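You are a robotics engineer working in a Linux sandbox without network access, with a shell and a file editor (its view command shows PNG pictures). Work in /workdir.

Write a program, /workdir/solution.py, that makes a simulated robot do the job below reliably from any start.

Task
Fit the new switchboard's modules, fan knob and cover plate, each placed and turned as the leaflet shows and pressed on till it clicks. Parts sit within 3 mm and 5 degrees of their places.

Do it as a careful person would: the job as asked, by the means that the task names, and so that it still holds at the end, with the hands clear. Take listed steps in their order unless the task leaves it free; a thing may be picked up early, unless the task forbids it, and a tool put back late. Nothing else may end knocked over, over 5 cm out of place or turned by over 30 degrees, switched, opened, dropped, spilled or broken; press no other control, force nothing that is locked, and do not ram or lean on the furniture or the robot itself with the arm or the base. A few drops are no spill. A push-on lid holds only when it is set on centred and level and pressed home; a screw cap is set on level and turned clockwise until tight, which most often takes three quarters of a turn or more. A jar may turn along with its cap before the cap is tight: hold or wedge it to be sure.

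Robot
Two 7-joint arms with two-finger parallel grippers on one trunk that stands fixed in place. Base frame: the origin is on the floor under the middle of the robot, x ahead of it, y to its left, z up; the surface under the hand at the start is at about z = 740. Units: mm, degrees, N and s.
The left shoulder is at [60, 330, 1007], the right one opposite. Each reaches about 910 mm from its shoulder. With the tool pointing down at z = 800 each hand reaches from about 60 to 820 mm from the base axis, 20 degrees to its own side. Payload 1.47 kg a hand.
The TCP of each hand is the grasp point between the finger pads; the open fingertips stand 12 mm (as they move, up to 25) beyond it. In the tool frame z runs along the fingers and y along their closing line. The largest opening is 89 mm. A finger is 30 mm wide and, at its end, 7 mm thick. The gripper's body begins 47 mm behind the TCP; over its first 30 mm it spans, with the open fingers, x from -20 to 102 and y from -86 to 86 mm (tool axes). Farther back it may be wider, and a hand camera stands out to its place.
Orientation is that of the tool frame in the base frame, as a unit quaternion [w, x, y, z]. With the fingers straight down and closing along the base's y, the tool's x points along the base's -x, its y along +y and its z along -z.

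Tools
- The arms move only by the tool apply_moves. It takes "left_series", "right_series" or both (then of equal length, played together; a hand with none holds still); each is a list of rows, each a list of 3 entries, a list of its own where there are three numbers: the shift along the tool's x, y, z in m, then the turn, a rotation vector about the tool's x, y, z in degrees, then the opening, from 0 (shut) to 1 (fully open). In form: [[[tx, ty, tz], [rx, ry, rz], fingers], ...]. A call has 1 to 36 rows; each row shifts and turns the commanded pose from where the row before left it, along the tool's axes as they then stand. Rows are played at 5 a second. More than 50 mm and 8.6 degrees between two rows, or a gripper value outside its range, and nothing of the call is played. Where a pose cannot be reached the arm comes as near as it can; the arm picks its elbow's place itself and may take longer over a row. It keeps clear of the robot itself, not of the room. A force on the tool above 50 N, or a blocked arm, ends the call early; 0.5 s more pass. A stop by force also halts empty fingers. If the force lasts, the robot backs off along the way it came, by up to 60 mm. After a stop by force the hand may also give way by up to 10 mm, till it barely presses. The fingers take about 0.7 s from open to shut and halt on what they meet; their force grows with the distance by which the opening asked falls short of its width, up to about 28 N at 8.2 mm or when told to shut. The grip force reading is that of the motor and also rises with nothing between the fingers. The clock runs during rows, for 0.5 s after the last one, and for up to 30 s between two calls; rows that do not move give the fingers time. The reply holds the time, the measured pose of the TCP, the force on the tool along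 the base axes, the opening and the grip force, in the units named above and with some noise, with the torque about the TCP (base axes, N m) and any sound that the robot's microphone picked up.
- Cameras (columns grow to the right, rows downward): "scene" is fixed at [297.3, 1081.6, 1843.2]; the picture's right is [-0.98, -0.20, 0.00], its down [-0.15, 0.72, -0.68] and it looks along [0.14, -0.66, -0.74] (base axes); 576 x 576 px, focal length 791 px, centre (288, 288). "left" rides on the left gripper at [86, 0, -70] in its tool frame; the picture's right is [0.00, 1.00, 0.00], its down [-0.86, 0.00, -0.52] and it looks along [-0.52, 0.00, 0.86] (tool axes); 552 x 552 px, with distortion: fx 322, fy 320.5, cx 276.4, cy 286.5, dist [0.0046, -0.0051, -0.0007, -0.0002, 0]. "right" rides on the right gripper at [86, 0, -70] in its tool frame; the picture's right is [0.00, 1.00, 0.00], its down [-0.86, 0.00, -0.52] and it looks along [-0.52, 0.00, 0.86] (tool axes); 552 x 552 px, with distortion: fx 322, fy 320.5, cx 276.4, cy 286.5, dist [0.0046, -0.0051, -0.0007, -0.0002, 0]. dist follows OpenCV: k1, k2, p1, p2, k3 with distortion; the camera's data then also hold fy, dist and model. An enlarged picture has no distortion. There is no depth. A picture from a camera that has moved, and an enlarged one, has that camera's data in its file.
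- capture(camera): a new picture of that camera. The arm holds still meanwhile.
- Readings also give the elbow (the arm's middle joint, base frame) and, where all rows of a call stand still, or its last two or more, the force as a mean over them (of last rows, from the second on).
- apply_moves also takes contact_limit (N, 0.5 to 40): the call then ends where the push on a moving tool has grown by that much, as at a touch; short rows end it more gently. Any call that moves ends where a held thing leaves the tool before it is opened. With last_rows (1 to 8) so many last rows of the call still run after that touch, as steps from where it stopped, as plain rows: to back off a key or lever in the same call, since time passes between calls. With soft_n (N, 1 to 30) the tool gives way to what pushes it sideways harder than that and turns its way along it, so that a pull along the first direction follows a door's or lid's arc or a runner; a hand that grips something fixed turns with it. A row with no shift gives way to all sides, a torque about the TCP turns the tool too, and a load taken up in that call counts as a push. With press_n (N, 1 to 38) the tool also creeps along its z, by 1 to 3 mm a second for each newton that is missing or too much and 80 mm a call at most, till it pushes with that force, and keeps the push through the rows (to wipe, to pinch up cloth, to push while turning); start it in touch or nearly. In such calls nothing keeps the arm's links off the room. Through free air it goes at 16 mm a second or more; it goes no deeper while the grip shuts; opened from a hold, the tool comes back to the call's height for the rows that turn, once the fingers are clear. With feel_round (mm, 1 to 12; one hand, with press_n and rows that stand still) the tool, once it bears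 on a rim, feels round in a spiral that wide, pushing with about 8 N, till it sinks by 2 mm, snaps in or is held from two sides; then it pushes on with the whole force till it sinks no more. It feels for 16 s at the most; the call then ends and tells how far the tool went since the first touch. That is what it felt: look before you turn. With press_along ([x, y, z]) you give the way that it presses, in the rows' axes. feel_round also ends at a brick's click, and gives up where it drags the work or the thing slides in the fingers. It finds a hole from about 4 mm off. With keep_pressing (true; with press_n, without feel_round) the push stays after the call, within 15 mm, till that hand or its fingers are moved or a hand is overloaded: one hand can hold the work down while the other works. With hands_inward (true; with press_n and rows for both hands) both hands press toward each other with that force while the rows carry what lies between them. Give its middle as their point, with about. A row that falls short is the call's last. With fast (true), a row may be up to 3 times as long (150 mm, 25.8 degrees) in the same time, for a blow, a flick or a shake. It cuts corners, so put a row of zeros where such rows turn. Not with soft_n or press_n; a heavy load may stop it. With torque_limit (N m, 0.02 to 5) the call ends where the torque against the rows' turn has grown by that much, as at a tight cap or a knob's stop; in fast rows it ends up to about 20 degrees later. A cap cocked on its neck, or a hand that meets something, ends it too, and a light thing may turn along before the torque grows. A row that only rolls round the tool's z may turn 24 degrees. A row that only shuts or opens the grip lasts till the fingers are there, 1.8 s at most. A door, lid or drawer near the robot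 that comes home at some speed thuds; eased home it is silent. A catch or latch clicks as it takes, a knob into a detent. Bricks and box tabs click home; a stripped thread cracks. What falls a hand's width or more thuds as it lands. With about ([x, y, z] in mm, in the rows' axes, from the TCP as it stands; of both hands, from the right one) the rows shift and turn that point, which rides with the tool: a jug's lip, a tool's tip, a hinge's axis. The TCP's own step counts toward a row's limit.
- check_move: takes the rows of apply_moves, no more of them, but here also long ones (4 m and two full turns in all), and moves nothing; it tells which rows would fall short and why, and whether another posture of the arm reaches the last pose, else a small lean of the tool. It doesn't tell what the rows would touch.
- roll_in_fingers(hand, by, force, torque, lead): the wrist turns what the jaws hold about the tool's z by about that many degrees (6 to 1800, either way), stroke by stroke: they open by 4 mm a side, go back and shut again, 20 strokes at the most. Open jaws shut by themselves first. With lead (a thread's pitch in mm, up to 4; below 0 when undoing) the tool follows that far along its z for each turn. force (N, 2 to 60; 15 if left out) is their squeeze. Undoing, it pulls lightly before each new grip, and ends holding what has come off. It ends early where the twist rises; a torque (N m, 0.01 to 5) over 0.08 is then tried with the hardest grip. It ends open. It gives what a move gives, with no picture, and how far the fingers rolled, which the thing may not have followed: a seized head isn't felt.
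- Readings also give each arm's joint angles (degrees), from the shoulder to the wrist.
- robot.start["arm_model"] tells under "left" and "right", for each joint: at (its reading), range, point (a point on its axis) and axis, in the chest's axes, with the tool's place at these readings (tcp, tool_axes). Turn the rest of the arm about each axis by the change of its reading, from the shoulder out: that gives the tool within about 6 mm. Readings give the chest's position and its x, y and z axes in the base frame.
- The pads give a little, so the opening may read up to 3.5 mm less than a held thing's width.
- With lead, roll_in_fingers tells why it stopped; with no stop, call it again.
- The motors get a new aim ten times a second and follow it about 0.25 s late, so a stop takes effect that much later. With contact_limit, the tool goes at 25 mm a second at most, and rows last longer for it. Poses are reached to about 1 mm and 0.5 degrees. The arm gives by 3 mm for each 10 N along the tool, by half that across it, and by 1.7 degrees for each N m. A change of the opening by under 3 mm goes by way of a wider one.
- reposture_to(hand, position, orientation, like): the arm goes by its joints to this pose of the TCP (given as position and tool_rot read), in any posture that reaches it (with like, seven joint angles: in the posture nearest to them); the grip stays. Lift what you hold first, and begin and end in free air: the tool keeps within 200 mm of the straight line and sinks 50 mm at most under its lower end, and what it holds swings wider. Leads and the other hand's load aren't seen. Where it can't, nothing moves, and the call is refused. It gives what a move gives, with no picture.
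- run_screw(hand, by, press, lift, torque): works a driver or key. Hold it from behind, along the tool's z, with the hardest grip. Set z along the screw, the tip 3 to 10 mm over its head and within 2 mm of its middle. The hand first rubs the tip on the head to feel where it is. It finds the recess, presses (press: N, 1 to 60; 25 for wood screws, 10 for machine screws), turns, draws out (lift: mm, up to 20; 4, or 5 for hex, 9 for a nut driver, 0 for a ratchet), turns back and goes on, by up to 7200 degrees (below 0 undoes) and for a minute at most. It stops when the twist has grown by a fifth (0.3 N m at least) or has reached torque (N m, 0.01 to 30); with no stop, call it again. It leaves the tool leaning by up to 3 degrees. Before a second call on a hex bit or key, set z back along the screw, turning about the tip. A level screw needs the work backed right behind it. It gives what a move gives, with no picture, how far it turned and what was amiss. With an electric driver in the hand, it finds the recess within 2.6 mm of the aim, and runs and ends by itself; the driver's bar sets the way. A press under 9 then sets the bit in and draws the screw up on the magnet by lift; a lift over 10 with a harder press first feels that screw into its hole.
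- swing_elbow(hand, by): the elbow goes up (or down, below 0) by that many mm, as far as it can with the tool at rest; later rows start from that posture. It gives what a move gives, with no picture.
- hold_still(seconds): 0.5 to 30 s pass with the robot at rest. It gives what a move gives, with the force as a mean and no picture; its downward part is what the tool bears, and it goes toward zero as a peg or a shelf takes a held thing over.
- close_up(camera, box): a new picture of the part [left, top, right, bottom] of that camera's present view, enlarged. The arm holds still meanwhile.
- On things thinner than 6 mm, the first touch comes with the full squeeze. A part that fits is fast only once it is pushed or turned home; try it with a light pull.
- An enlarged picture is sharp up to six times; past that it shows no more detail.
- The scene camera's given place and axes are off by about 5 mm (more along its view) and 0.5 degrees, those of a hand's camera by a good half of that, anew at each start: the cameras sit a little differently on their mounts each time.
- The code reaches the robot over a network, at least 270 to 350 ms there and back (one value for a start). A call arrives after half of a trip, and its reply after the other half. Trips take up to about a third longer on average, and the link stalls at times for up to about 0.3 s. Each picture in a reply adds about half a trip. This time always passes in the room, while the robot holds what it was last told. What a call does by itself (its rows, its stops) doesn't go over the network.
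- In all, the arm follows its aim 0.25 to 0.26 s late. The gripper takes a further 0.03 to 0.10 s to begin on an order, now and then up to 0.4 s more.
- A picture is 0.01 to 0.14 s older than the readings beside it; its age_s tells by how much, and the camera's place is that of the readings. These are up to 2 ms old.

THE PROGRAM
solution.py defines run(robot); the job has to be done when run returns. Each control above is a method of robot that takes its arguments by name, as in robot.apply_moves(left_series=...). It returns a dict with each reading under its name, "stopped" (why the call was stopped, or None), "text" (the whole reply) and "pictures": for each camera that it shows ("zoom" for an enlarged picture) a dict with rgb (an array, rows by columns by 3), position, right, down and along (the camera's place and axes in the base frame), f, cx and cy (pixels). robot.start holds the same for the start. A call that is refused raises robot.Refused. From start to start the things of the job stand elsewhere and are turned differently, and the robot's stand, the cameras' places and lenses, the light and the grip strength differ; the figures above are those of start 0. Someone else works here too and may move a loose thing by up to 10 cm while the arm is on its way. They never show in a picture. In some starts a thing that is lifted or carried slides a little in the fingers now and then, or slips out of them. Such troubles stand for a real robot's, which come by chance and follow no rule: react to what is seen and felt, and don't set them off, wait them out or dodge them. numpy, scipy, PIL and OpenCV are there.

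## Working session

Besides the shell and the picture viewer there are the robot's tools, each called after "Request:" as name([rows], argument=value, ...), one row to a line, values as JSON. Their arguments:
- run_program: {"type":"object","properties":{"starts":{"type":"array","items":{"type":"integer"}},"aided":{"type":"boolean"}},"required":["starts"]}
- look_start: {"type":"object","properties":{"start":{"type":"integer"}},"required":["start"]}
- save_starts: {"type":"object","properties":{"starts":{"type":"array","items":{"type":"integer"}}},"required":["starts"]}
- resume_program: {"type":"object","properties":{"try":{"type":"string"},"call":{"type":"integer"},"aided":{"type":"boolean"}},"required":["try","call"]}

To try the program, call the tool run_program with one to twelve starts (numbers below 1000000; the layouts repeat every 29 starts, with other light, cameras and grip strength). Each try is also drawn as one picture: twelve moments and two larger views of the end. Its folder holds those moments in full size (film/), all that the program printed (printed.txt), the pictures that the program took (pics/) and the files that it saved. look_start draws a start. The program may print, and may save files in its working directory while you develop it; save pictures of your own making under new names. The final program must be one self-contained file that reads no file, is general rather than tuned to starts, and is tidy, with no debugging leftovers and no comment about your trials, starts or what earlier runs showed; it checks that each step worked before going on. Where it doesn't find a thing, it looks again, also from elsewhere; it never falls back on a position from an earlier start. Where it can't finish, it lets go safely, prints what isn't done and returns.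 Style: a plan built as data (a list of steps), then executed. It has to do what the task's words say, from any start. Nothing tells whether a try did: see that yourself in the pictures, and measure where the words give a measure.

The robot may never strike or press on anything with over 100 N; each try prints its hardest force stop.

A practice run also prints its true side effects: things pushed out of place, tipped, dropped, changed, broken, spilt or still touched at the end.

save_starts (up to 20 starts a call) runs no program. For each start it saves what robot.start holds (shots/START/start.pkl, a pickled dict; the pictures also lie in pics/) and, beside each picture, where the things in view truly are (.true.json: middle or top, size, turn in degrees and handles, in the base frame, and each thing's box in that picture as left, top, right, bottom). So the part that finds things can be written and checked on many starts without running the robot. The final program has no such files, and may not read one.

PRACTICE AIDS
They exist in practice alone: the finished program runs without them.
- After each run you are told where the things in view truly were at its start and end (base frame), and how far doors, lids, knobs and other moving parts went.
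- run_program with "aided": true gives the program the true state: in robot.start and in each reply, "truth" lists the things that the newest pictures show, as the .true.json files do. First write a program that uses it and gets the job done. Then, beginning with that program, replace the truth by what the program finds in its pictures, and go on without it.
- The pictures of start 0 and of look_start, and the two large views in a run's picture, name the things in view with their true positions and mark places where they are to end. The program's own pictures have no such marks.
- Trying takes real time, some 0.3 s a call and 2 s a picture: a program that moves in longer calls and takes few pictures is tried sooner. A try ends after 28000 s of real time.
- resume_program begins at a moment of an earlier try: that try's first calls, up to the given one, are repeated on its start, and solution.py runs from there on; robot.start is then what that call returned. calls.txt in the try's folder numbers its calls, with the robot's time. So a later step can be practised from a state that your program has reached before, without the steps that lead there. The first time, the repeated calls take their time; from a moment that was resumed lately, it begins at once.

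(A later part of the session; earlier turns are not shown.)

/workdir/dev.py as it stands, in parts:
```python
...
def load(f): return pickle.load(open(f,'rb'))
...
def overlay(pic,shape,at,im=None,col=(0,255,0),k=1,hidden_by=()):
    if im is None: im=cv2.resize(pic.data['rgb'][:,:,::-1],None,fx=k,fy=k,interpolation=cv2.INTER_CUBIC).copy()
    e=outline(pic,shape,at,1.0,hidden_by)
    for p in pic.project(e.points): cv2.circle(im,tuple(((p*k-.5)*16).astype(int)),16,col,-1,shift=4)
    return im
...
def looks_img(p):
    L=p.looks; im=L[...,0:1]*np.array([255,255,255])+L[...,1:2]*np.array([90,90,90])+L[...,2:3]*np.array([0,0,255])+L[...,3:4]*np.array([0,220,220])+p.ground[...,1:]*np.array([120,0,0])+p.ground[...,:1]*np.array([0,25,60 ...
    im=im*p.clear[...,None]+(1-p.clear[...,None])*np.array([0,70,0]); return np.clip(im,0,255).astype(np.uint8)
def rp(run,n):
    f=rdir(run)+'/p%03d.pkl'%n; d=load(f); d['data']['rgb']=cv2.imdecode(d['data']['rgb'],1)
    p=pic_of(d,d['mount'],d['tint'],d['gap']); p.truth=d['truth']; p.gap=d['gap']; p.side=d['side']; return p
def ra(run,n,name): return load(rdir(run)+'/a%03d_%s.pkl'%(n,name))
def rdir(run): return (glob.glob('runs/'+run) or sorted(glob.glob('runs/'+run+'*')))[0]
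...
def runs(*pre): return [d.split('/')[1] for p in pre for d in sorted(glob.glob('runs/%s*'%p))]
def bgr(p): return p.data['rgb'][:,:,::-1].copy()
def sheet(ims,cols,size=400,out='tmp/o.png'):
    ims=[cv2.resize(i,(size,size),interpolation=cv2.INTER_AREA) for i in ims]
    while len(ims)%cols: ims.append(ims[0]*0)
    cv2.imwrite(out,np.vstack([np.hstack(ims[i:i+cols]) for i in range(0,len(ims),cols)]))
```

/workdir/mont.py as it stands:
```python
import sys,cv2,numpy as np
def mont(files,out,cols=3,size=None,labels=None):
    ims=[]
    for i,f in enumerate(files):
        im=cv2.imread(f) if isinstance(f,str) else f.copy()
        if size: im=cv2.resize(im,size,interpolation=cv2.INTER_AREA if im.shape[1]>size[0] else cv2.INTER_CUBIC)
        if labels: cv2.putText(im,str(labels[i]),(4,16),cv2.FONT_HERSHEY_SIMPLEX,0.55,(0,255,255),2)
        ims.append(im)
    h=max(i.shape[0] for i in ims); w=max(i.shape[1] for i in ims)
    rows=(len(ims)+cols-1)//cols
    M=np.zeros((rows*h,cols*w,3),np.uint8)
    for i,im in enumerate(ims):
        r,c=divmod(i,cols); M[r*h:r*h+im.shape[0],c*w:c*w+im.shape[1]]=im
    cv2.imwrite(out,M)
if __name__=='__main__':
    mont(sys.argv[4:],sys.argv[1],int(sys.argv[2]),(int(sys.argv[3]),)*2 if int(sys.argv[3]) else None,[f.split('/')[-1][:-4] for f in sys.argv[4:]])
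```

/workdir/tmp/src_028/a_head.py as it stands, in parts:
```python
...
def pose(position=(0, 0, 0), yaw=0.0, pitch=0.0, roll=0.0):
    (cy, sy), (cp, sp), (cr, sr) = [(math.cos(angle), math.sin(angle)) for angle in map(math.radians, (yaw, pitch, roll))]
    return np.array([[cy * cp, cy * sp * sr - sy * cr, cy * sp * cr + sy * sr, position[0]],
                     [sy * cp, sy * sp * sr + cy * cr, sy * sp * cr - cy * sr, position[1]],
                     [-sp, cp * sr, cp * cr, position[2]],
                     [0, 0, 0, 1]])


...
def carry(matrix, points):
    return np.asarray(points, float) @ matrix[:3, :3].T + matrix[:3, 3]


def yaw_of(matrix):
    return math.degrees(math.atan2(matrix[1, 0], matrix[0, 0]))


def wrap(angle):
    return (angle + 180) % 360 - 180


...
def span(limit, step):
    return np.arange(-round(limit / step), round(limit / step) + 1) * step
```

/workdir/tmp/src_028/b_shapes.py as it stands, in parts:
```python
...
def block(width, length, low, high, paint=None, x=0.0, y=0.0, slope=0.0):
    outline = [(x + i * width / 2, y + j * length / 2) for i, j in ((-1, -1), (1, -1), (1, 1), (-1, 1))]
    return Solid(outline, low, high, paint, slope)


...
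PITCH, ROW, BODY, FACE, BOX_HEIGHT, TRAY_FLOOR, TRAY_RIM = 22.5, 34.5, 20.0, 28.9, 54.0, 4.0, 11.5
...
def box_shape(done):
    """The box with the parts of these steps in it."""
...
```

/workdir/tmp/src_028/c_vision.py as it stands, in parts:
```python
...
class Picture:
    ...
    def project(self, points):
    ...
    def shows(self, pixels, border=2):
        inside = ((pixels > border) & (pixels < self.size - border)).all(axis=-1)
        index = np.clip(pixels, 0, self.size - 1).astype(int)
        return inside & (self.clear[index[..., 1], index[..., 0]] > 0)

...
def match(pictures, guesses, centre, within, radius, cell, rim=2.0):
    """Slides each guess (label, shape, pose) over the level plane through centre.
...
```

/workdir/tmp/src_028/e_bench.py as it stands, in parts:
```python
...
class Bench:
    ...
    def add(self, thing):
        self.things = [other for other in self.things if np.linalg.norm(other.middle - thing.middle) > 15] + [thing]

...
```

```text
truly, at the start (base frame, mm): grid box middle [478.0, 115.0, 767.0], turned 84.0 degrees; rocker module middle [467.0, -198.0, 760.0], turned -112.0 degrees; rocker module middle [581.0, -107.0, 760.0], turned -71.0 degrees; rocker module middle [390.0, -135.0, 756.0], turned -96.0 degrees; rocker module middle [713.0, 53.0, 756.0], turned 59.0 degrees; regulator module middle [582.0, -263.0, 764.0], turned 18.0 degrees; indicator module middle [748.0, -338.0, 756.0], turned 53.0 degrees; socket module middle [506.0, -133.0, 759.0], turned 24.0 degrees; power module middle [738.0, -144.0, 756.0], turned 9.0 degrees; charger module middle [655.0, -209.0, 759.0], turned -172.0 degrees; blank module middle [444.0, -368.0, 755.0], turned -172.0 degrees; fan knob middle [533.0, -364.0, 747.0],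 turned 54.0 degrees; cover plate middle [602.0, 502.0, 756.0], turned 128.0 degrees; module tray middle [565.0, -190.0, 745.0], turned -90.0 degrees; cover tray middle [528.0, 443.0, 746.0], turned -97.0 degrees
truly, at the end (base frame, mm): grid box middle [478.0, 115.0, 767.0], turned 84.0 degrees; rocker module middle [443.0, 108.0, 790.0], turned 84.0 degrees; rocker module middle [438.0, 63.0, 790.0], turned 84.0 degrees; rocker module middle [441.0, 85.0, 790.0], turned 84.0 degrees; rocker module middle [445.0, 130.0, 790.0], turned 84.0 degrees; regulator module middle [449.0, 164.0, 794.0], turned 84.0 degrees; indicator module middle [507.0, 56.0, 790.0], turned 84.0 degrees; socket module middle [510.0, 89.0, 789.0], turned 84.0 degrees; power module middle [514.0, 123.0, 790.0], turned 84.0 degrees; charger module middle [516.0, 145.0, 789.0], turned -96.0 degrees; blank module middle [518.0, 168.0, 789.0], turned -96.0 degrees; fan knob middle [449.0, 164.0, 811.0], turned 84.0 degrees; cover plate middle [478.0, 115.0, 798.0], turned 84.0 degrees; cover tray middle [528.0, 443.0, 746.0], turned -97.0 degrees; module tray middle [565.0, -190.0, 745.0], turned -90.0 degrees
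817.5 -95.9   0. ] off [ 0.1  0.   8.9  0.  -0.1] F [-0.3 -0.6  0.6] gap 0.0 heard: snap 
633 1262.5    pressed cover above -0.1 {'snap': 1}
All parts are fitted.
...................................................................................................
...................................................................................................
...................................................................................................
...................................................................................................
...................................................................................................
...................................................................................................
...................................................................................................
...................................................................................................
...................................................................................................
...................................................................................................
...................................................................................................
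...................................................................................................
...................................................................................................
...................................................................................................
...................................................................................................
...................................................................................................
...................................................................................................
...................................................................................................
...................................................................................................
...................................................................................................
...................................................................................................
...................................................................................................
...................................................................................................
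real 2214 s, cpu 327 s, 112 pictures

start 291: the program ran to its end; ended at 1987 s after 841 calls; force stops 0; side effects: none; picture: runs/029_start291/film.png
truly, at the start (base frame, mm): grid box middle [696.0, 124.0, 767.0], turned -91.0 degrees; rocker module middle [856.0, -196.0, 756.0], turned -111.0 degrees; rocker module middle [772.0, -122.0, 760.0], turned 98.0 degrees; rocker module middle [676.0, -408.0, 756.0], turned -113.0 degrees; rocker module middle [534.0, 124.0, 756.0], turned 86.0 degrees; regulator module middle [820.0, -389.0, 760.0], turned 107.0 degrees; indicator module middle [593.0, -165.0, 760.0], turned 81.0 degrees; socket module middle [743.0, -240.0, 759.0], turned -120.0 degrees; power module middle [683.0, -109.0, 760.0], turned 179.0 degrees; charger module middle [498.0, -160.0, 755.0], turned 1.0 degrees; blank module middle [495.0, 12.0, 755.0], turned -76.0 degrees; fan knob middle [473.0, -71.0, 747.0], turned 121.0 degrees; cover plate middle [611.0, 429.0, 756.0], turned 33.0 degrees; cover tray middle [651.0, 449.0, 746.0], turned -82.0 degrees; module tray middle [665.0, -190.0, 745.0], turned -90.0 degrees
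truly, at the end (base frame, mm): grid box middle [696.0, 124.0, 767.0], turned -91.0 degrees; rocker module middle [731.0, 157.0, 790.0], turned -91.0 degrees; rocker module middle [730.0, 112.0, 790.0], turned -91.0 degrees; rocker module middle [731.0, 135.0, 790.0], turned -91.0 degrees; rocker module middle [731.0, 180.0, 790.0], turned -91.0 degrees; regulator module middle [730.0, 79.0, 794.0], turned -91.0 degrees; indicator module middle [662.0, 181.0, 790.0], turned 89.0 degrees; socket module middle [662.0, 147.0, 789.0], turned -91.0 degrees; power module middle [661.0, 113.0, 790.0], turned -91.0 degrees; charger module middle [661.0, 91.0, 789.0], turned -90.0 degrees; blank module middle [661.0, 68.0, 789.0], turned -90.0 degrees; fan knob middle [730.0, 79.0, 811.0], turned -91.0 degrees; cover plate middle [696.0, 124.0, 798.0], turned -91.0 degrees; cover tray middle [651.0, 449.0, 746.0], turned -82.0 degrees
truly, parts that move: pink mailer right inner wall turns from 90 (shut) to 0 (open) degrees: 0 at the start, 0 to 0 on the way, 0 at the end
 817.2 -90.4   0. ] off [ 1.5 -1.4  9.2 -0.1  0. ] F [-1.2  0.  -0.1] gap 0.2 heard: snap 
839 1981.8    pressed cover above 0.2 {'snap': 1}
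All parts are fitted.
...................................................................................................
...................................................................................................
...................................................................................................
...................................................................................................
...................................................................................................
...................................................................................................
...................................................................................................
...................................................................................................
...................................................................................................
...................................................................................................
...................................................................................................
...................................................................................................
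...................................................................................................
...................................................................................................
...................................................................................................
...................................................................................................
...................................................................................................
...................................................................................................
...................................................................................................
...................................................................................................
...................................................................................................
...................................................................................................
...................................................................................................
real 3334 s, cpu 579 s, 199 pictures

start 292: the program ran to its end; ended at 1357 s after 783 calls; force stops 0; side effects: none; picture: runs/029_start292/film.png
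truly, at the start (base frame, mm): grid box middle [683.0, 54.0, 767.0], turned -89.0 degrees; rocker module middle [771.0, -259.0, 760.0], turned -155.0 degrees; rocker module middle [629.0, -428.0, 756.0], turned -176.0 degrees; rocker module middle [566.0, -197.0, 760.0], turned 33.0 degrees; rocker module middle [698.0, -141.0, 760.0], turned -19.0 degrees; regulator module middle [841.0, -260.0, 760.0], turned 133.0 degrees; indicator module middle [600.0, -338.0, 760.0], turned 65.0 degrees; socket module middle [723.0, -428.0, 755.0], turned -108.0 degrees; power module middle [527.0, -44.0, 756.0], turned 81.0 degrees; charger module middle [822.0, -197.0, 755.0], turned 91.0 degrees; blank module middle [484.0, -238.0, 755.0], turned 67.0 degrees; fan knob middle [480.0, -111.0, 747.0], turned -93.0 degrees; cover plate middle [626.0, 370.0, 756.0], turned -168.0 degrees; module tray middle [665.0, -240.0, 745.0], turned -90.0 degrees; cover tray middle [686.0, 392.0, 746.0], turned -89.0 degrees
truly, at the end (base frame, mm): grid box middle [687.0, 84.0, 767.0], turned -88.0 degrees; rocker module middle [721.0, 96.0, 790.0], turned -88.0 degrees; rocker module middle [722.0, 74.0, 790.0], turned -88.0 degrees; rocker module middle [498.0, 61.0, 756.0], turned 5.0 degrees; rocker module middle [720.0, 119.0, 790.0], turned -88.0 degrees; regulator module middle [841.0, -260.0, 760.0], turned 133.0 degrees; indicator module middle [600.0, -338.0, 760.0], turned 65.0 degrees; socket module middle [723.0, -428.0, 755.0], turned -108.0 degrees; power module middle [526.0, -53.0, 756.0], turned 73.0 degrees; charger module middle [822.0, -197.0, 755.0], turned 91.0 degrees; blank module middle [484.0, -238.0, 755.0], turned 67.0 degrees; fan knob middle [480.0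, -111.0, 747.0], turned -93.0 degrees; cover plate middle [626.0, 370.0, 756.0], turned -168.0 degrees; cover tray middle [686.0, 392.0, 746.0], turned -89.0 degrees
he rocker slipped from the fingers.
Stopped: the rocker could not be fitted.
Not fitted: rocker, regulator, socket, indicator, power, blank, charger, knob, cover.
...................................................................................................
...................................................................................................
...................................................................................................
...................................................................................................
...................................................................................................
...................................................................................................
...................................................................................................
...................................................................................................
...................................................................................................
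...................................................................................................
...................................................................................................
...................................................................................................
...................................................................................................
...................................................................................................
...................................................................................................
...................................................................................................
...................................................................................................
...................................................................................................
...................................................................................................
...................................................................................................
...................................................................................................
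...................................................................................................
...................................................................................................
real 2216 s, cpu 208 s, 137 pictures

start 293: the program ran to its end; ended at 852 s after 422 calls; force stops 0; side effects: none; picture: runs/029_start293/film.png
truly, at the start (base frame, mm): grid box middle [615.0, 76.0, 767.0], turned -92.0 degrees; rocker module middle [507.0, -231.0, 760.0], turned -86.0 degrees; rocker module middle [701.0, -293.0, 760.0], turned 10.0 degrees; rocker module middle [768.0, -104.0, 756.0], turned -5.0 degrees; rocker module middle [514.0, -126.0, 760.0], turned -98.0 degrees; regulator module middle [635.0, -265.0, 764.0], turned 109.0 degrees; indicator module middle [665.0, -148.0, 760.0], turned -129.0 degrees; socket module middle [792.0, -299.0, 755.0], turned -7.0 degrees; power module middle [434.0, -93.0, 756.0], turned 46.0 degrees; charger module middle [442.0, -230.0, 755.0], turned 9.0 degrees; blank module middle [491.0, -424.0, 755.0], turned 89.0 degrees; fan knob middle [603.0, -431.0, 747.0], turned -80.0 degrees; cover plate middle [564.0, 419.0, 756.0], turned 64.0 degrees; module tray middle [615.0, -240.0, 745.0], turned -90.0 degrees; cover tray middle [591.0, 395.0, 746.0], turned -87.0 degrees
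truly, at the end (base frame, mm): grid box middle [615.0, 76.0, 767.0], turned -92.0 degrees; rocker module middle [651.0, 109.0, 790.0], turned -92.0 degrees; rocker module middle [651.0, 87.0, 790.0], turned -92.0 degrees; rocker module middle [650.0, 64.0, 790.0], turned -92.0 degrees; rocker module middle [652.0, 132.0, 790.0], turned -91.0 degrees; regulator module middle [649.0, 30.0, 794.0], turned -92.0 degrees; indicator module middle [583.0, 134.0, 790.0], turned 88.0 degrees; socket module middle [582.0, 100.0, 789.0], turned -92.0 degrees; power module middle [581.0, 66.0, 790.0], turned -92.0 degrees; charger module middle [580.0, 44.0, 789.0], turned 88.0 degrees; blank module middle [580.0, 21.0, 789.0], turned -92.0 degrees; fan knob middle [649.0, 30.0, 811.0], turned -92.0 degrees; cover plate middle [615.0, 76.0, 798.0], turned -92.0 degrees; cover tray middle [591.0, 395.0, 746.0], turned -87.0 degrees; module tray middle [615.0, -240.0, 745.0], turned -90.0 degrees
1 817.1 -91.4   0. ] off [ 1.1  0.9  9.5 -0.2  0.1] F [-0.1 -0.1 -0.3] gap 0.2 heard: snap 
420  847.0    pressed cover above 0.5 {'snap': 1}
All parts are fitted.
...................................................................................................
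...................................................................................................
...................................................................................................
...................................................................................................
...................................................................................................
...................................................................................................
...................................................................................................
...................................................................................................
...................................................................................................
...................................................................................................
...................................................................................................
...................................................................................................
...................................................................................................
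...................................................................................................
...................................................................................................
...................................................................................................
...................................................................................................
...................................................................................................
...................................................................................................
...................................................................................................
...................................................................................................
...................................................................................................
...................................................................................................
real 1470 s, cpu 157 s, 71 pictures

start 294: the program ran to its end; ended at 1126 s after 507 calls; force stops 0; side effects: none; picture: runs/029_start294/film.png
truly, at the start (base frame, mm): grid box middle [733.0, 103.0, 767.0], turned -175.0 degrees; rocker module middle [726.0, -69.0, 756.0], turned -12.0 degrees; rocker module middle [889.0, -282.0, 756.0], turned 126.0 degrees; rocker module middle [607.0, -152.0, 760.0], turned 25.0 degrees; rocker module middle [775.0, -253.0, 760.0], turned -178.0 degrees; regulator module middle [757.0, -328.0, 764.0], turned -83.0 degrees; indicator module middle [772.0, -424.0, 756.0], turned 55.0 degrees; socket module middle [682.0, -468.0, 755.0], turned -75.0 degrees; power module middle [741.0, -155.0, 760.0], turned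 -78.0 degrees; charger module middle [531.0, -198.0, 755.0], turned 169.0 degrees; blank module middle [565.0, -439.0, 755.0], turned -85.0 degrees; fan knob middle [538.0, -297.0, 747.0], turned 17.0 degrees; cover plate middle [675.0, 444.0, 756.0], turned 93.0 degrees
truly, at the end (base frame, mm): grid box middle [734.0, 103.0, 767.0], turned -175.0 degrees; rocker module middle [725.0, 67.0, 790.0], turned -175.0 degrees; rocker module middle [748.0, 69.0, 790.0], turned -175.0 degrees; rocker module middle [770.0, 71.0, 790.0], turned -176.0 degrees; rocker module middle [792.0, 73.0, 790.0], turned -175.0 degrees; regulator module middle [691.0, 65.0, 794.0], turned -175.0 degrees; indicator module middle [772.0, -424.0, 756.0], turned 55.0 degrees; socket module middle [595.0, -267.0, 763.0], turned 3.0 degrees; power module middle [741.0, -155.0, 760.0], turned -78.0 degrees; charger module middle [531.0, -198.0, 755.0], turned 169.0 degrees; blank module middle [565.0, -439.0, 755.0], turned -85.0 degrees; fan knob middle [633.0, -200.0, 751.0], turned 0.0 degrees; cover plate middle [675.0, 444.0, 756.0], turned 93.0 degrees; cover tray middle [694.0, 384.0, 746.0], turned -109.0 degrees
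75 sh0.91 sup0.74  | err [ 2.5 -0.5 -1.8] y-0.5 tilt14
Stopped: the socket could not be fitted.
Not fitted: socket, indicator, power, blank, charger, knob, cover.
...................................................................................................
...................................................................................................
...................................................................................................
...................................................................................................
...................................................................................................
...................................................................................................
...................................................................................................
...................................................................................................
...................................................................................................
...................................................................................................
...................................................................................................
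...................................................................................................
...................................................................................................
...................................................................................................
...................................................................................................
...................................................................................................
...................................................................................................
...................................................................................................
...................................................................................................
...................................................................................................
...................................................................................................
...................................................................................................
...................................................................................................
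real 2050 s, cpu 403 s, 127 pictures
```

```bash
cd /workdir; ev(){ ./lg $1 ${2:-0} ${3:-99999} ${4:-150} | grep -E "Trying|Stopped|Error|DROP|examine| plan |in mouth|STEP" ; }; ev 029_start287 | head -70
```

```text
 92 201.2 STEP 0 rocker
 95 206.8 plan rocker [427.8 -109.2 739.5] y134.8 t0.0 left w21 pick [428. -109. 782. -135. 0.] place [697. 42. 815. 2. 0.] seat d8 [-8. -39. -15. 145
104 226.6 DROP rocker from [496. 12. 840.] ([534.0, 124.0, 756.0], 151.0, 180) 
124 270.3 examine [55, 56, 57] None [605.5 -64.5 745.1] y-178.2 t10.0 rocker w-90 sh0.51 sup0.30 | err [165.8 108.4 4.9] y51.8 tilt0
136 307.6 examine [58, 59, 60] rocker [533.9 123.7 771.8] y-29.2 t179.1 rocker w263 sh0.52 sup0.88 | err [0.1 -0.5 -0.2] y179.8 tilt180
Trying again: the rocker slipped from the fingers.
140 327.3 plan rocker [436.9 -173.4 739.7] y130.3 t0.0 left w21 pick [437. -173. 782. -140. -0.] place [697. 42. 815. 2. -0.] seat d8 [-7. -39. -15. 1
149 352.5 DROP rocker from [422. 46. 840.] ([408.0, 44.0, 751.0], -173.0, 85) 
164 379.6 examine [66, 67, 68] rocker [422.9 45.5 749.4] y-175.1 t82.8 rocker w225 sh0.61 sup0.71 | err [-0.8 -0.5 0.4] y-2.1 tilt85
Trying again: the rocker slipped from the fingers.
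167 395.5 plan rocker [628.1 -310.9 743.1] y-5.4 t0.0 right w21 pick [628. -312. 785. 85. 12.] place [695. 42. 815. 2. 12.] seat d8 [-7. -39. -16. 145
Trying again: the rocker does not go into its place.
232 501.6 plan rocker [627.6 -310.7 743.6] y-5.3 t0.0 right w21 pick [627. -313. 786. 85. 24.] place [694. 42. 815. 2. 24.] seat d8 [-9. -39. -14. 145
Trying again: the rocker does not go into its place.
298 607.3 plan rocker [627. -310.7 743.8] y-5.0 t0.0 right w21 pick [627. -312. 786. -95. -12.] place [695. 41. 814. 182. -12.] seat d8 [-8. -39. -16.
307 629.5 DROP rocker from [497. -188. 842.] ([495.0, -190.0, 756.0], 97.0, 0) 
Trying again: the rocker slipped from the fingers.
318 651.3 plan rocker [495.3 -190. 739.6] y97.2 t0.0 left w44 pick [495. -190. 780. -83. 0.] place [697. 41. 813. 92. 0.] seat d8 [1. -41. -22. 145. -
364 746.0 examine [101, 102, 103] rocker [533.7 123.5 771.8] y-29.3 t179.5 rocker w243 sh0.49 sup0.84 | err [-0.2 -0.4 -0.2] y179.7 tilt180
373 774.2 examine [104, 105, 106] None [498.4 231.2 758.8] y15.5 t81.7 rocker w7 sh0.01 sup0.59 | err [-39.9 122.4 5.1] y-135.5 tilt180
384 804.4 in mouth [107, 108, 109] [0.2 -0.3 -1.6] y0.2 t0.4 | err [-0.5 0.1 -0.3] y-0.0 tilt0
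Trying again: the rocker did not click home.
412 862.9 examine [114, 115, 116] rocker [533.7 123.3 771.8] y150.7 t179.2 rocker w266 sh0.53 sup0.86 | err [-0.1 -0.6 -0.2] y-0.3 tilt180
421 889.8 examine [117, 118, 119] None [508.6 220.9 748.9] y-168.9 t87.0 rocker w39 sh0.14 sup0.64 | err [-41.3 98.7 -6.3] y40.1 tilt180
432 919.3 in mouth [120, 121, 122] [0.2 -0.4 -1.4] y0.1 t0.3 | err [-0.6 -1. 0.1] y-0.0 tilt0
Trying again: the rocker did not click home.
460 977.8 examine [127, 128, 129] rocker [533.8 123.8 772.2] y-29.1 t178.9 rocker w265 sh0.53 sup0.86 | err [-0. -0.4 0.2] y179.9 tilt180
469 1004.6 examine [130, 131, 132] None [500.4 229.9 757.5] y14.0 t81.1 rocker w15 sh0.05 sup0.58 | err [-37.6 121.2 4. ] y-137.0 tilt180
480 1033.0 in mouth [133, 134, 135] [0.3 0.3 -2.2] y0.0 t0.4 | err [0. -0. -0.8] y-0.1 tilt0
Trying again: the rocker did not click home.
508 1090.1 examine [140, 141, 142] rocker [533.7 123.4 771.9] y-29.3 t179.3 rocker w234 sh0.48 sup0.83 | err [-0.1 -0.5 -0.1] y179.7 tilt180
517 1116.8 examine [143, 144, 145] rocker [499.7 223.3 756. ] y15.3 t77.5 rocker w52 sh0.10 sup0.74 | err [-38.7 114.3 3.5] y-135.7 tilt180
Trying again: the rocker did not click home.
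520 1129.5 plan rocker [790.7 -299.9 739.6] y-8.0 t0.0 right w44 pick [790. -300. 780. -8. 12.] place [687. -340. 784. -0. 12.] RELAY d8 [-8. -40. -15
533 1158.5 plan rocker [688. -340. 743.7] y0.0 t0.0 right w21 pick [688. -341. 786. 90. 12.] place [696. 19. 818. 2. 12.] seat d8 [1. 33. -2. 102. 2. 
542 1179.5 DROP rocker from [692. -213. 861.] ([602.0, -349.0, 755.0], 125.0, 85) 
556 1203.9 examine [151, 152, 153] rocker [610.7 -361.8 752.7] y125.4 t83.9 rocker w422 sh0.89 sup0.85 | err [-0.5 0.2 -0.5] y0.4 tilt85
Trying again: the rocker slipped from the fingers.
560 1220.5 plan rocker [422.9 45.5 749.4] y-175.1 t82.8 left w44 pick [396. 42. 769. -173. -30.] place [448. 108. 769. 0. 53.] RELAY d8 [1. -40. -22. 
575 1262.5 plan rocker [464. 108. 739.7] y0.0 t0.0 left w44 pick [464. 108. 780. 0. -0.] place [698. 19. 816. -88. -0.] seat d8 [-7. -39. -16. 145. -5
Trying again: the rocker does not go into its place.
625 1332.9 plan rocker [463.9 108.2 739.9] y0.2 t0.0 left w44 pick [463. 108. 781. 0. 12.] place [698. 20. 814. -88. 12.] seat d8 [-1. -40. -20. 145. 
Trying again: the rocker does not go into its place.
675 1401.8 plan rocker [464.7 108.2 739.6] y0.2 t0.0 right w21 pick [465. 107. 782. 90. 12.] place [696. 19. 816. 2. 12.] seat d8 [-7. -39. -16. 145. 
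Trying again: the rocker does not go into its place.
725 1479.7 plan rocker [464.6 107.7 739.6] y0.0 t0.0 left w21 pick [465. 108. 782. 90. 0.] place [697. 19. 815. 2. -0.] seat d8 [-3. -40. -19. 145. -9
Trying again: the rocker does not go into its place.
775 1552.9 plan rocker [464.9 108.2 740.3] y0.3 t0.0 left w44 pick [463. 108. 781. 0. 24.] place [697. 21. 814. -88. 24.] seat d8 [-0. -40. -21. 145. 
Trying again: the rocker does not go into its place.
Stopped: the rocker could not be fitted.
```

```bash
cd /workdir && ./lg 029_start287 0 95 170 | grep -v identify | head -40;  grep -h " box p" runs/02[1-9]*/printed.txt | awk '{for(i=1;i<=NF;i++) if($i ~ /^sup/) print substr($i,4,3)}' | sort | uniq -c
```

```text
 5 12.5 leaflet p1 [842.1 -23.3 740. ] y-88.3 t0.0
 6 12.5 box p2 [354.6 110.9 793. ] y87.5 t2.6 sup0.21 | err [-310.3 150.2 -1. ] y-4.5 tilt0
 10 18.4 box p4 [345.2 303.6 793.3] y-90.3 t0.3 sup0.11 | err [-319.9 341.6 -0.7] y177.7 tilt0
 16 27.8 box p6 [666. -15.2 799.8] y-88.3 t0.3 sup0.81 | err [1.1 22.7 5.8] y179.7 tilt0
 21 39.2 box p7 [662.1 -15. 792.7] y-88.1 t0.1 sup0.73 | err [-3. 23. -1.3] y179.9 tilt0
 24 46.1 box p8 [665.3 -17.5 792.7] y-88.0 t0.4 sup0.72 | err [0.5 20.5 -1.3] y-180.0 tilt0
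 27 51.2 box p9 [662.2 -17.3 792.6] y-88.0 t0.3 sup0.72 | err [-2.7 20.6 -1.4] y-180.0 tilt0
 30 55.8 box p10 [664.3 -17.9 792.1] y-88.2 t0.4 sup0.70 | err [-0.6 19.9 -1.9] y179.8 tilt0
 30 55.8 cal left [-1.37, -0.98, -1.39, -0.16, -0.24, 0.07] [664.2 -15.6 793.7] y-88.1 t0.0
 32 61.4 wound left [126. 40. -158. 143. 25. 64. -44.]
 33 66.3 unwound left [-7. -38. -16. 144. -5. 59. -18.]
 36 70.3 box p11 [662.1 -13.6 798.8] y-88.2 t0.3 sup0.75 | err [-2.8 24.4 4.8] y179.8 tilt0
 39 77.3 box p12 [663.2 -13.6 798.9] y-88.4 t0.0 sup0.78 | err [-1.8 24.4 4.9] y179.6 tilt0
 42 82.2 box p13 [662.7 -15.9 799.6] y-88.3 t0.2 sup0.73 | err [-2.4 22.2 5.6] y179.7 tilt0
 45 86.9 box p14 [666.1 -16.2 798.8] y-88.4 t0.3 sup0.76 | err [1.3 21.8 4.8] y179.6 tilt0
 45 86.9 cal right [-0.36, -0.76, 6.18, -0.05, 0.18, -0.12] [663.8 -15.7 793.1] y-88.2 t0.0
 47 92.4 wound right [-51. -39. 20. 144. 24. 63. -43.]
 48 94.5 unwound right [-7. -38. -16. 144. -5. 59. -18.]
 52 98.1 cover p16 [573.7 252.2 749.2] y172.5 t0.5 | err [-0.4 0.2 -1.8] y-0.5 tilt1
 92 201.2 STEP 0 rocker
 95 206.8 plan rocker [427.8 -109.2 739.5] y134.8 t0.0 left w21 pick [428. -109. 782. -135. 0.] place [697. 42. 815. 2. 0.] seat d8 [-8. -39. -15. 145. -4. 59. -19.]
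      3 0.0
     11 0.1
      2 0.2
      1 0.3
      7 0.5
      6 0.6
     41 0.7
    160 0.8
   1008 0.9
    214 1.0
```

```bash
cd /workdir && cat > tmp/v28.py <<'E'
from dev import *
R='029_start287'
ims=[]
for n in (1,3,5,6,7,11):
    p=rp(R,n); im=bgr(p)
    if n in(6,7,11): im=overlay(p,box_shape([]),ra(R,n,'box')['result'])
    ims.append(im)
sheet(ims,3,450)
E
./py tmp/v28.py; for r in runs/02[1-9]_*; do n=$(grep -n " cal left" $r/printed.txt | head -1 | cut -d: -f1); [ -n "$n" ] && echo ${r#runs/} $(head -$n $r/printed.txt | grep " box p" | grep -o "sup[0-9.]*" | tr '\n' ' '); done | awk 'NF!=6'
```

```text
027_start239 sup0.13 sup0.14 sup0.12 sup0.16 sup0.12 sup0.12 sup0.11 sup0.88 sup0.94 sup1.00 sup0.99 sup0.99
027_start249 sup0.13 sup0.06 sup0.08 sup0.10 sup0.22 sup0.10 sup0.06 sup0.67 sup0.90 sup0.99 sup0.99 sup0.95
029_start287 sup0.21 sup0.11 sup0.81 sup0.73 sup0.72 sup0.72 sup0.70
```

View /workdir/tmp/o.png

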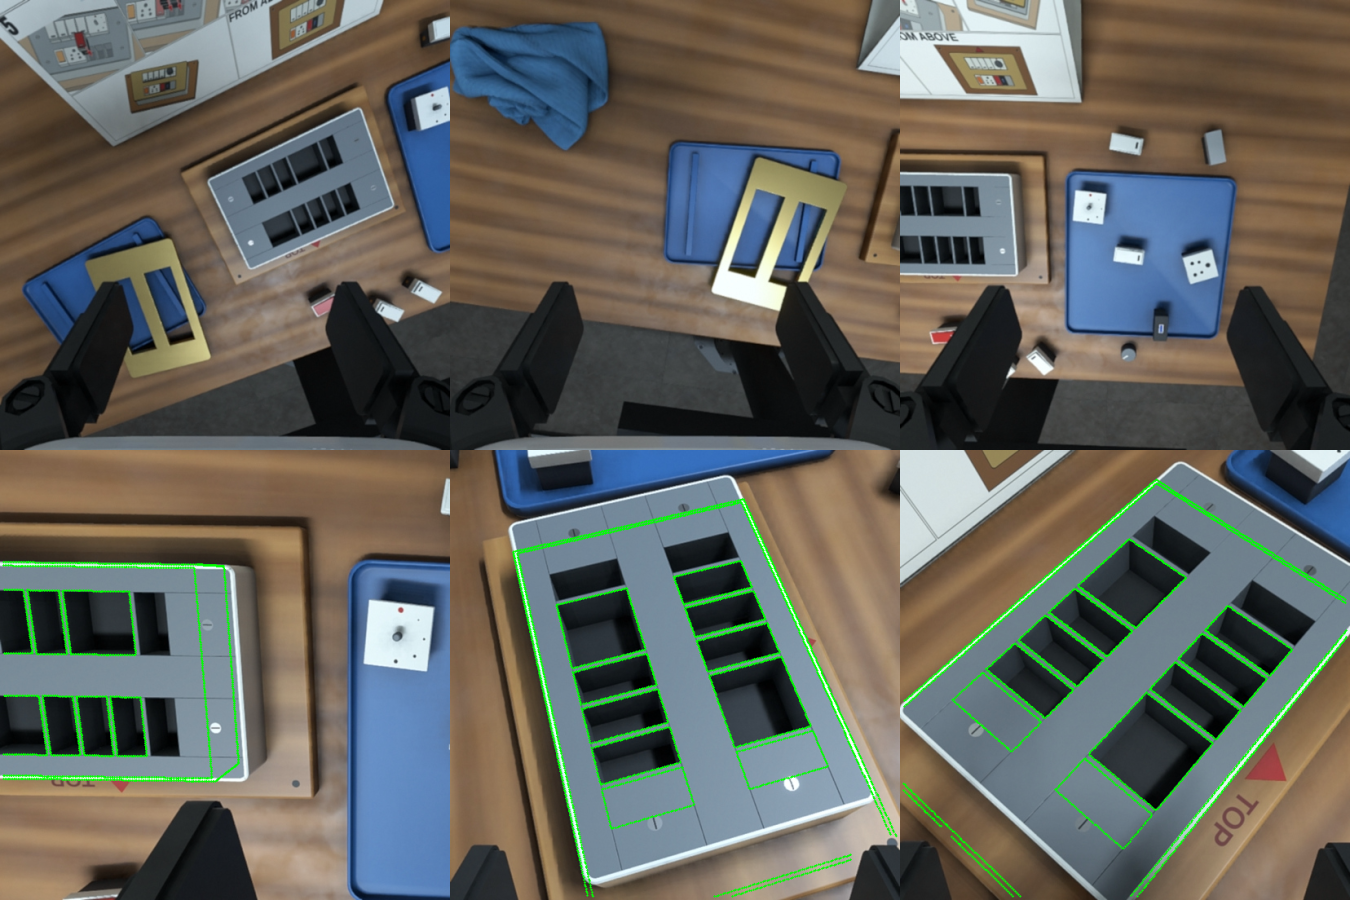

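```bash
cd /workdir && cat > tmp/b1.py <<'E'
from dev import *
import re
variant=sys.argv[1]
def spot(picture):
    near=np.r_[620,60,794.]
    base=[block(290,200,-BOX_HEIGHT,-38,"wood")] if variant!='old' else []
    rim=20 if variant=='old' else 0
    g=[(None,base+box_shape([]),pose(near,y)) for y in range(0,360,8)]
    return match([picture],g,near,300,radius=185+15*(variant!='old'),cell=4,rim=rim)[0]
out=[]
for R in runs('021','023','024','025','026','027','028','029'):
    L=open(rdir(R)+'/printed.txt').read(); first=int(re.search(r'box p(\d+)',L).group(1))
    p=rp(R,1); T=[t for n in range(1,30) for t in (load(rdir(R)+'/p%03d.pkl'%n)['truth'] or []) if 'grid' in t['name']][0]
    sc,sh,_,at=spot(p); e=np.linalg.norm(at[:2,3]-T['centre'][:2]); dy=wrap(yaw_of(at)-T['yaw'])
    vis=p.shows(p.project(carry(pose(np.add(T['centre'],(0,0,27)),T['yaw']),[(x,y,0) for x in span(110,10) for y in span(70,10)]))).mean()
    out.append((e,abs(dy),sh,vis))
    if e>8 or min(abs(dy),180-abs(dy))>6 or sh<0.45 or vis<1: print(R,'err %.0f yaw %.0f share %.2f vis %.2f'%(e,dy,sh,vis),flush=True)
o=np.array(out); print(len(o),'flipped',(o[:,1]>90).sum(),'share',np.percentile(o[:,2],[0,10,50,100]),'err',np.percentile(o[:,0],[50,90,100]))
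E
(OMP_NUM_THREADS=1 ./py tmp/b1.py old > tmp/b1_old.txt 2>&1 &) ; OMP_NUM_THREADS=1 ./py tmp/b1.py new > tmp/b1_new.txt 2>&1; sleep 3; tail -30 tmp/b1_old.txt; echo; tail -30 tmp/b1_new.txt
```

```text
021_start47 err 3 yaw 178 share 0.77 vis 0.95
023_start58 err 6 yaw 179 share 0.79 vis 0.99
023_start85 err 3 yaw 1 share 0.78 vis 0.98
024_start221 err 1 yaw 178 share 0.79 vis 0.96
027_start232 err 2 yaw 179 share 0.77 vis 0.99
027_start239 err 250 yaw -95 share 0.77 vis 1.00
027_start249 err 267 yaw -176 share 0.54 vis 1.00
027_start250 err 1 yaw 2 share 0.80 vis 0.95
028_start259 err 1 yaw 1 share 0.83 vis 0.98
029_start287 err 347 yaw -180 share 0.44 vis 1.00
029_start288 err 4 yaw 1 share 0.70 vis 0.98
67 flipped 38 share [0.44 0.73 0.81 0.88] err [  3.61   6.08 347.09]

021_start47 err 1 yaw 178 share 0.77 vis 0.95
023_start58 err 6 yaw 179 share 0.80 vis 0.99
023_start85 err 3 yaw 1 share 0.79 vis 0.98
024_start221 err 5 yaw 2 share 0.80 vis 0.96
027_start232 err 2 yaw 179 share 0.80 vis 0.99
027_start249 err 263 yaw -176 share 0.44 vis 1.00
027_start250 err 1 yaw 2 share 0.78 vis 0.95
028_start259 err 1 yaw 1 share 0.85 vis 0.98
029_start288 err 3 yaw 1 share 0.71 vis 0.98
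67 flipped 35 share [0.44 0.72 0.85 0.92] err [  3.61   6.08 263.23]
```

```bash
cd /workdir && cat > tmp/v28.py <<'E'
from dev import *
ims=[];l=[]
for R in ('027_start239','027_start249','029_start287'):
    p=rp(R,1); ims.append(bgr(p)); l.append(looks_img(p))
sheet(ims+l,3,420)
for R in runs('021','023','024','025','026','027','028','029'):
    for n in (9,):
        pass
T=[]
for R in runs('021','023','024','025','026','027','028','029'):
    d={}
    for n in range(12,40):
        q=load(rdir(R)+'/p%03d.pkl'%n)
        if (q['tint']!=1).any(): d[q['side']]=q['tint']
    for s,t in d.items(): T.append(((t[2]-t[0])/t.max(),(t[1]-(t[0]+t[2])/2)/t.max(),t.max(),R,s))
T.sort(); print(*[('%.2f %.2f %.0f'%t[:3],t[3],t[4]) for t in T[:4]+T[-12:]],sep='\n')
E
./py tmp/v28.py
```

```text
Traceback (most recent call last):
  File "/workdir/tmp/v28.py", line 13, in <module>
    q=load(rdir(R)+'/p%03d.pkl'%n)
  File "/workdir/dev.py", line 5, in load
    def load(f): return pickle.load(open(f,'rb'))
                                    ~~~~^^^^^^^^
FileNotFoundError: [Errno 2] No such file or directory: 'runs/023_start85/p039.pkl'
```

View /workdir/tmp/o.png

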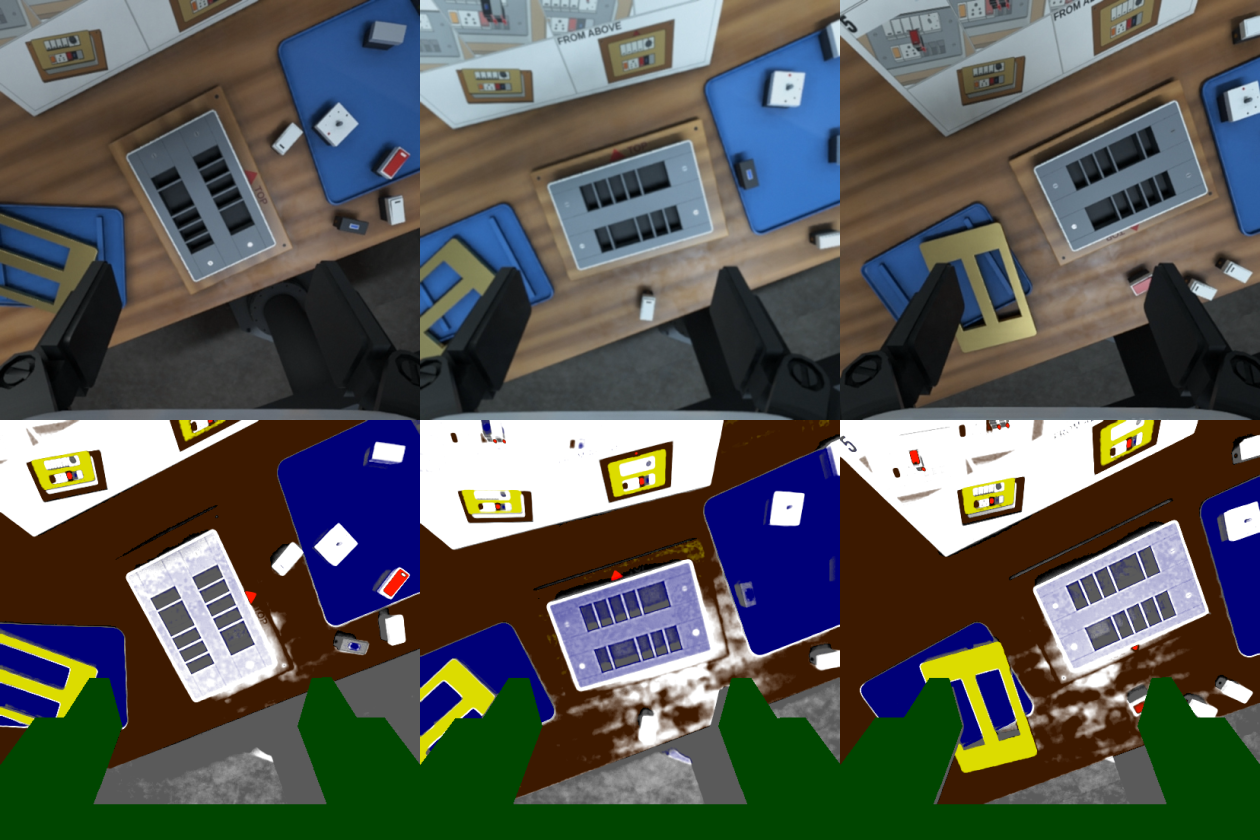

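```bash
cd /workdir && cat > tmp/b2.py <<'E'
from dev import *
import os
def w(t): return np.array([(t[2]-t[0])/t.max(),(t[1]-(t[0]+t[2])/2)/t.max()])
rows=[]
for R in runs('021','023','024','025','026','027','028','029'):
    first={};fin={}
    for n in range(1,40):
        f=rdir(R)+'/p%03d.pkl'%n
        if not os.path.exists(f): break
        q=load(f)
        if 'dist' in q['data'] and q['side'] not in first: first[q['side']]=cv2.imdecode(q['data']['rgb'],1)
        if (q['tint']!=1).any(): fin[q['side']]=q['tint']
    for s in fin:
        if s not in first: continue
        im=first[s].astype(float); palm=np.median(im[-10:,150:400].reshape(-1,3),axis=0)
        px=im.reshape(-1,3); most,least=px.max(1),px.min(1); ok=(most-least<0.25*most)&(most<250); sel=px[ok]; sel=sel[sel.min(1)>=np.percentile(sel.min(1),70)]
        rows.append(np.r_[w(fin[s]),w(palm)-w(fin[s]),w(np.median(sel,axis=0))-w(fin[s]),s=='left'])
r=np.array(rows)
for s in (1,0):
    print('left' if s else 'right',(r[:,6]==s).sum()); print(np.percentile(r[r[:,6]==s][:,:6],[0,5,50,95,100],axis=0).round(3).tolist())
E
./py tmp/b2.py
```

```text
left 67
[[-0.062, -0.039, -0.206, -0.002, -0.117, -0.014], [-0.033, -0.024, -0.176, 0.002, -0.091, 0.003], [0.065, -0.005, -0.046, 0.014, -0.064, 0.021], [0.158, 0.017, 0.023, 0.025, -0.031, 0.029], [0.211, 0.031, 0.077, 0.028, 0.016, 0.03]]
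right 67
[[-0.074, -0.036, -0.207, -0.02, -0.158, -0.034], [-0.032, -0.029, -0.179, -0.008, -0.118, -0.019], [0.06, -0.002, -0.015, 0.013, -0.047, 0.013], [0.166, 0.019, 0.037, 0.025, 0.032, 0.031], [0.221, 0.022, 0.067, 0.034, 0.051, 0.041]]
```

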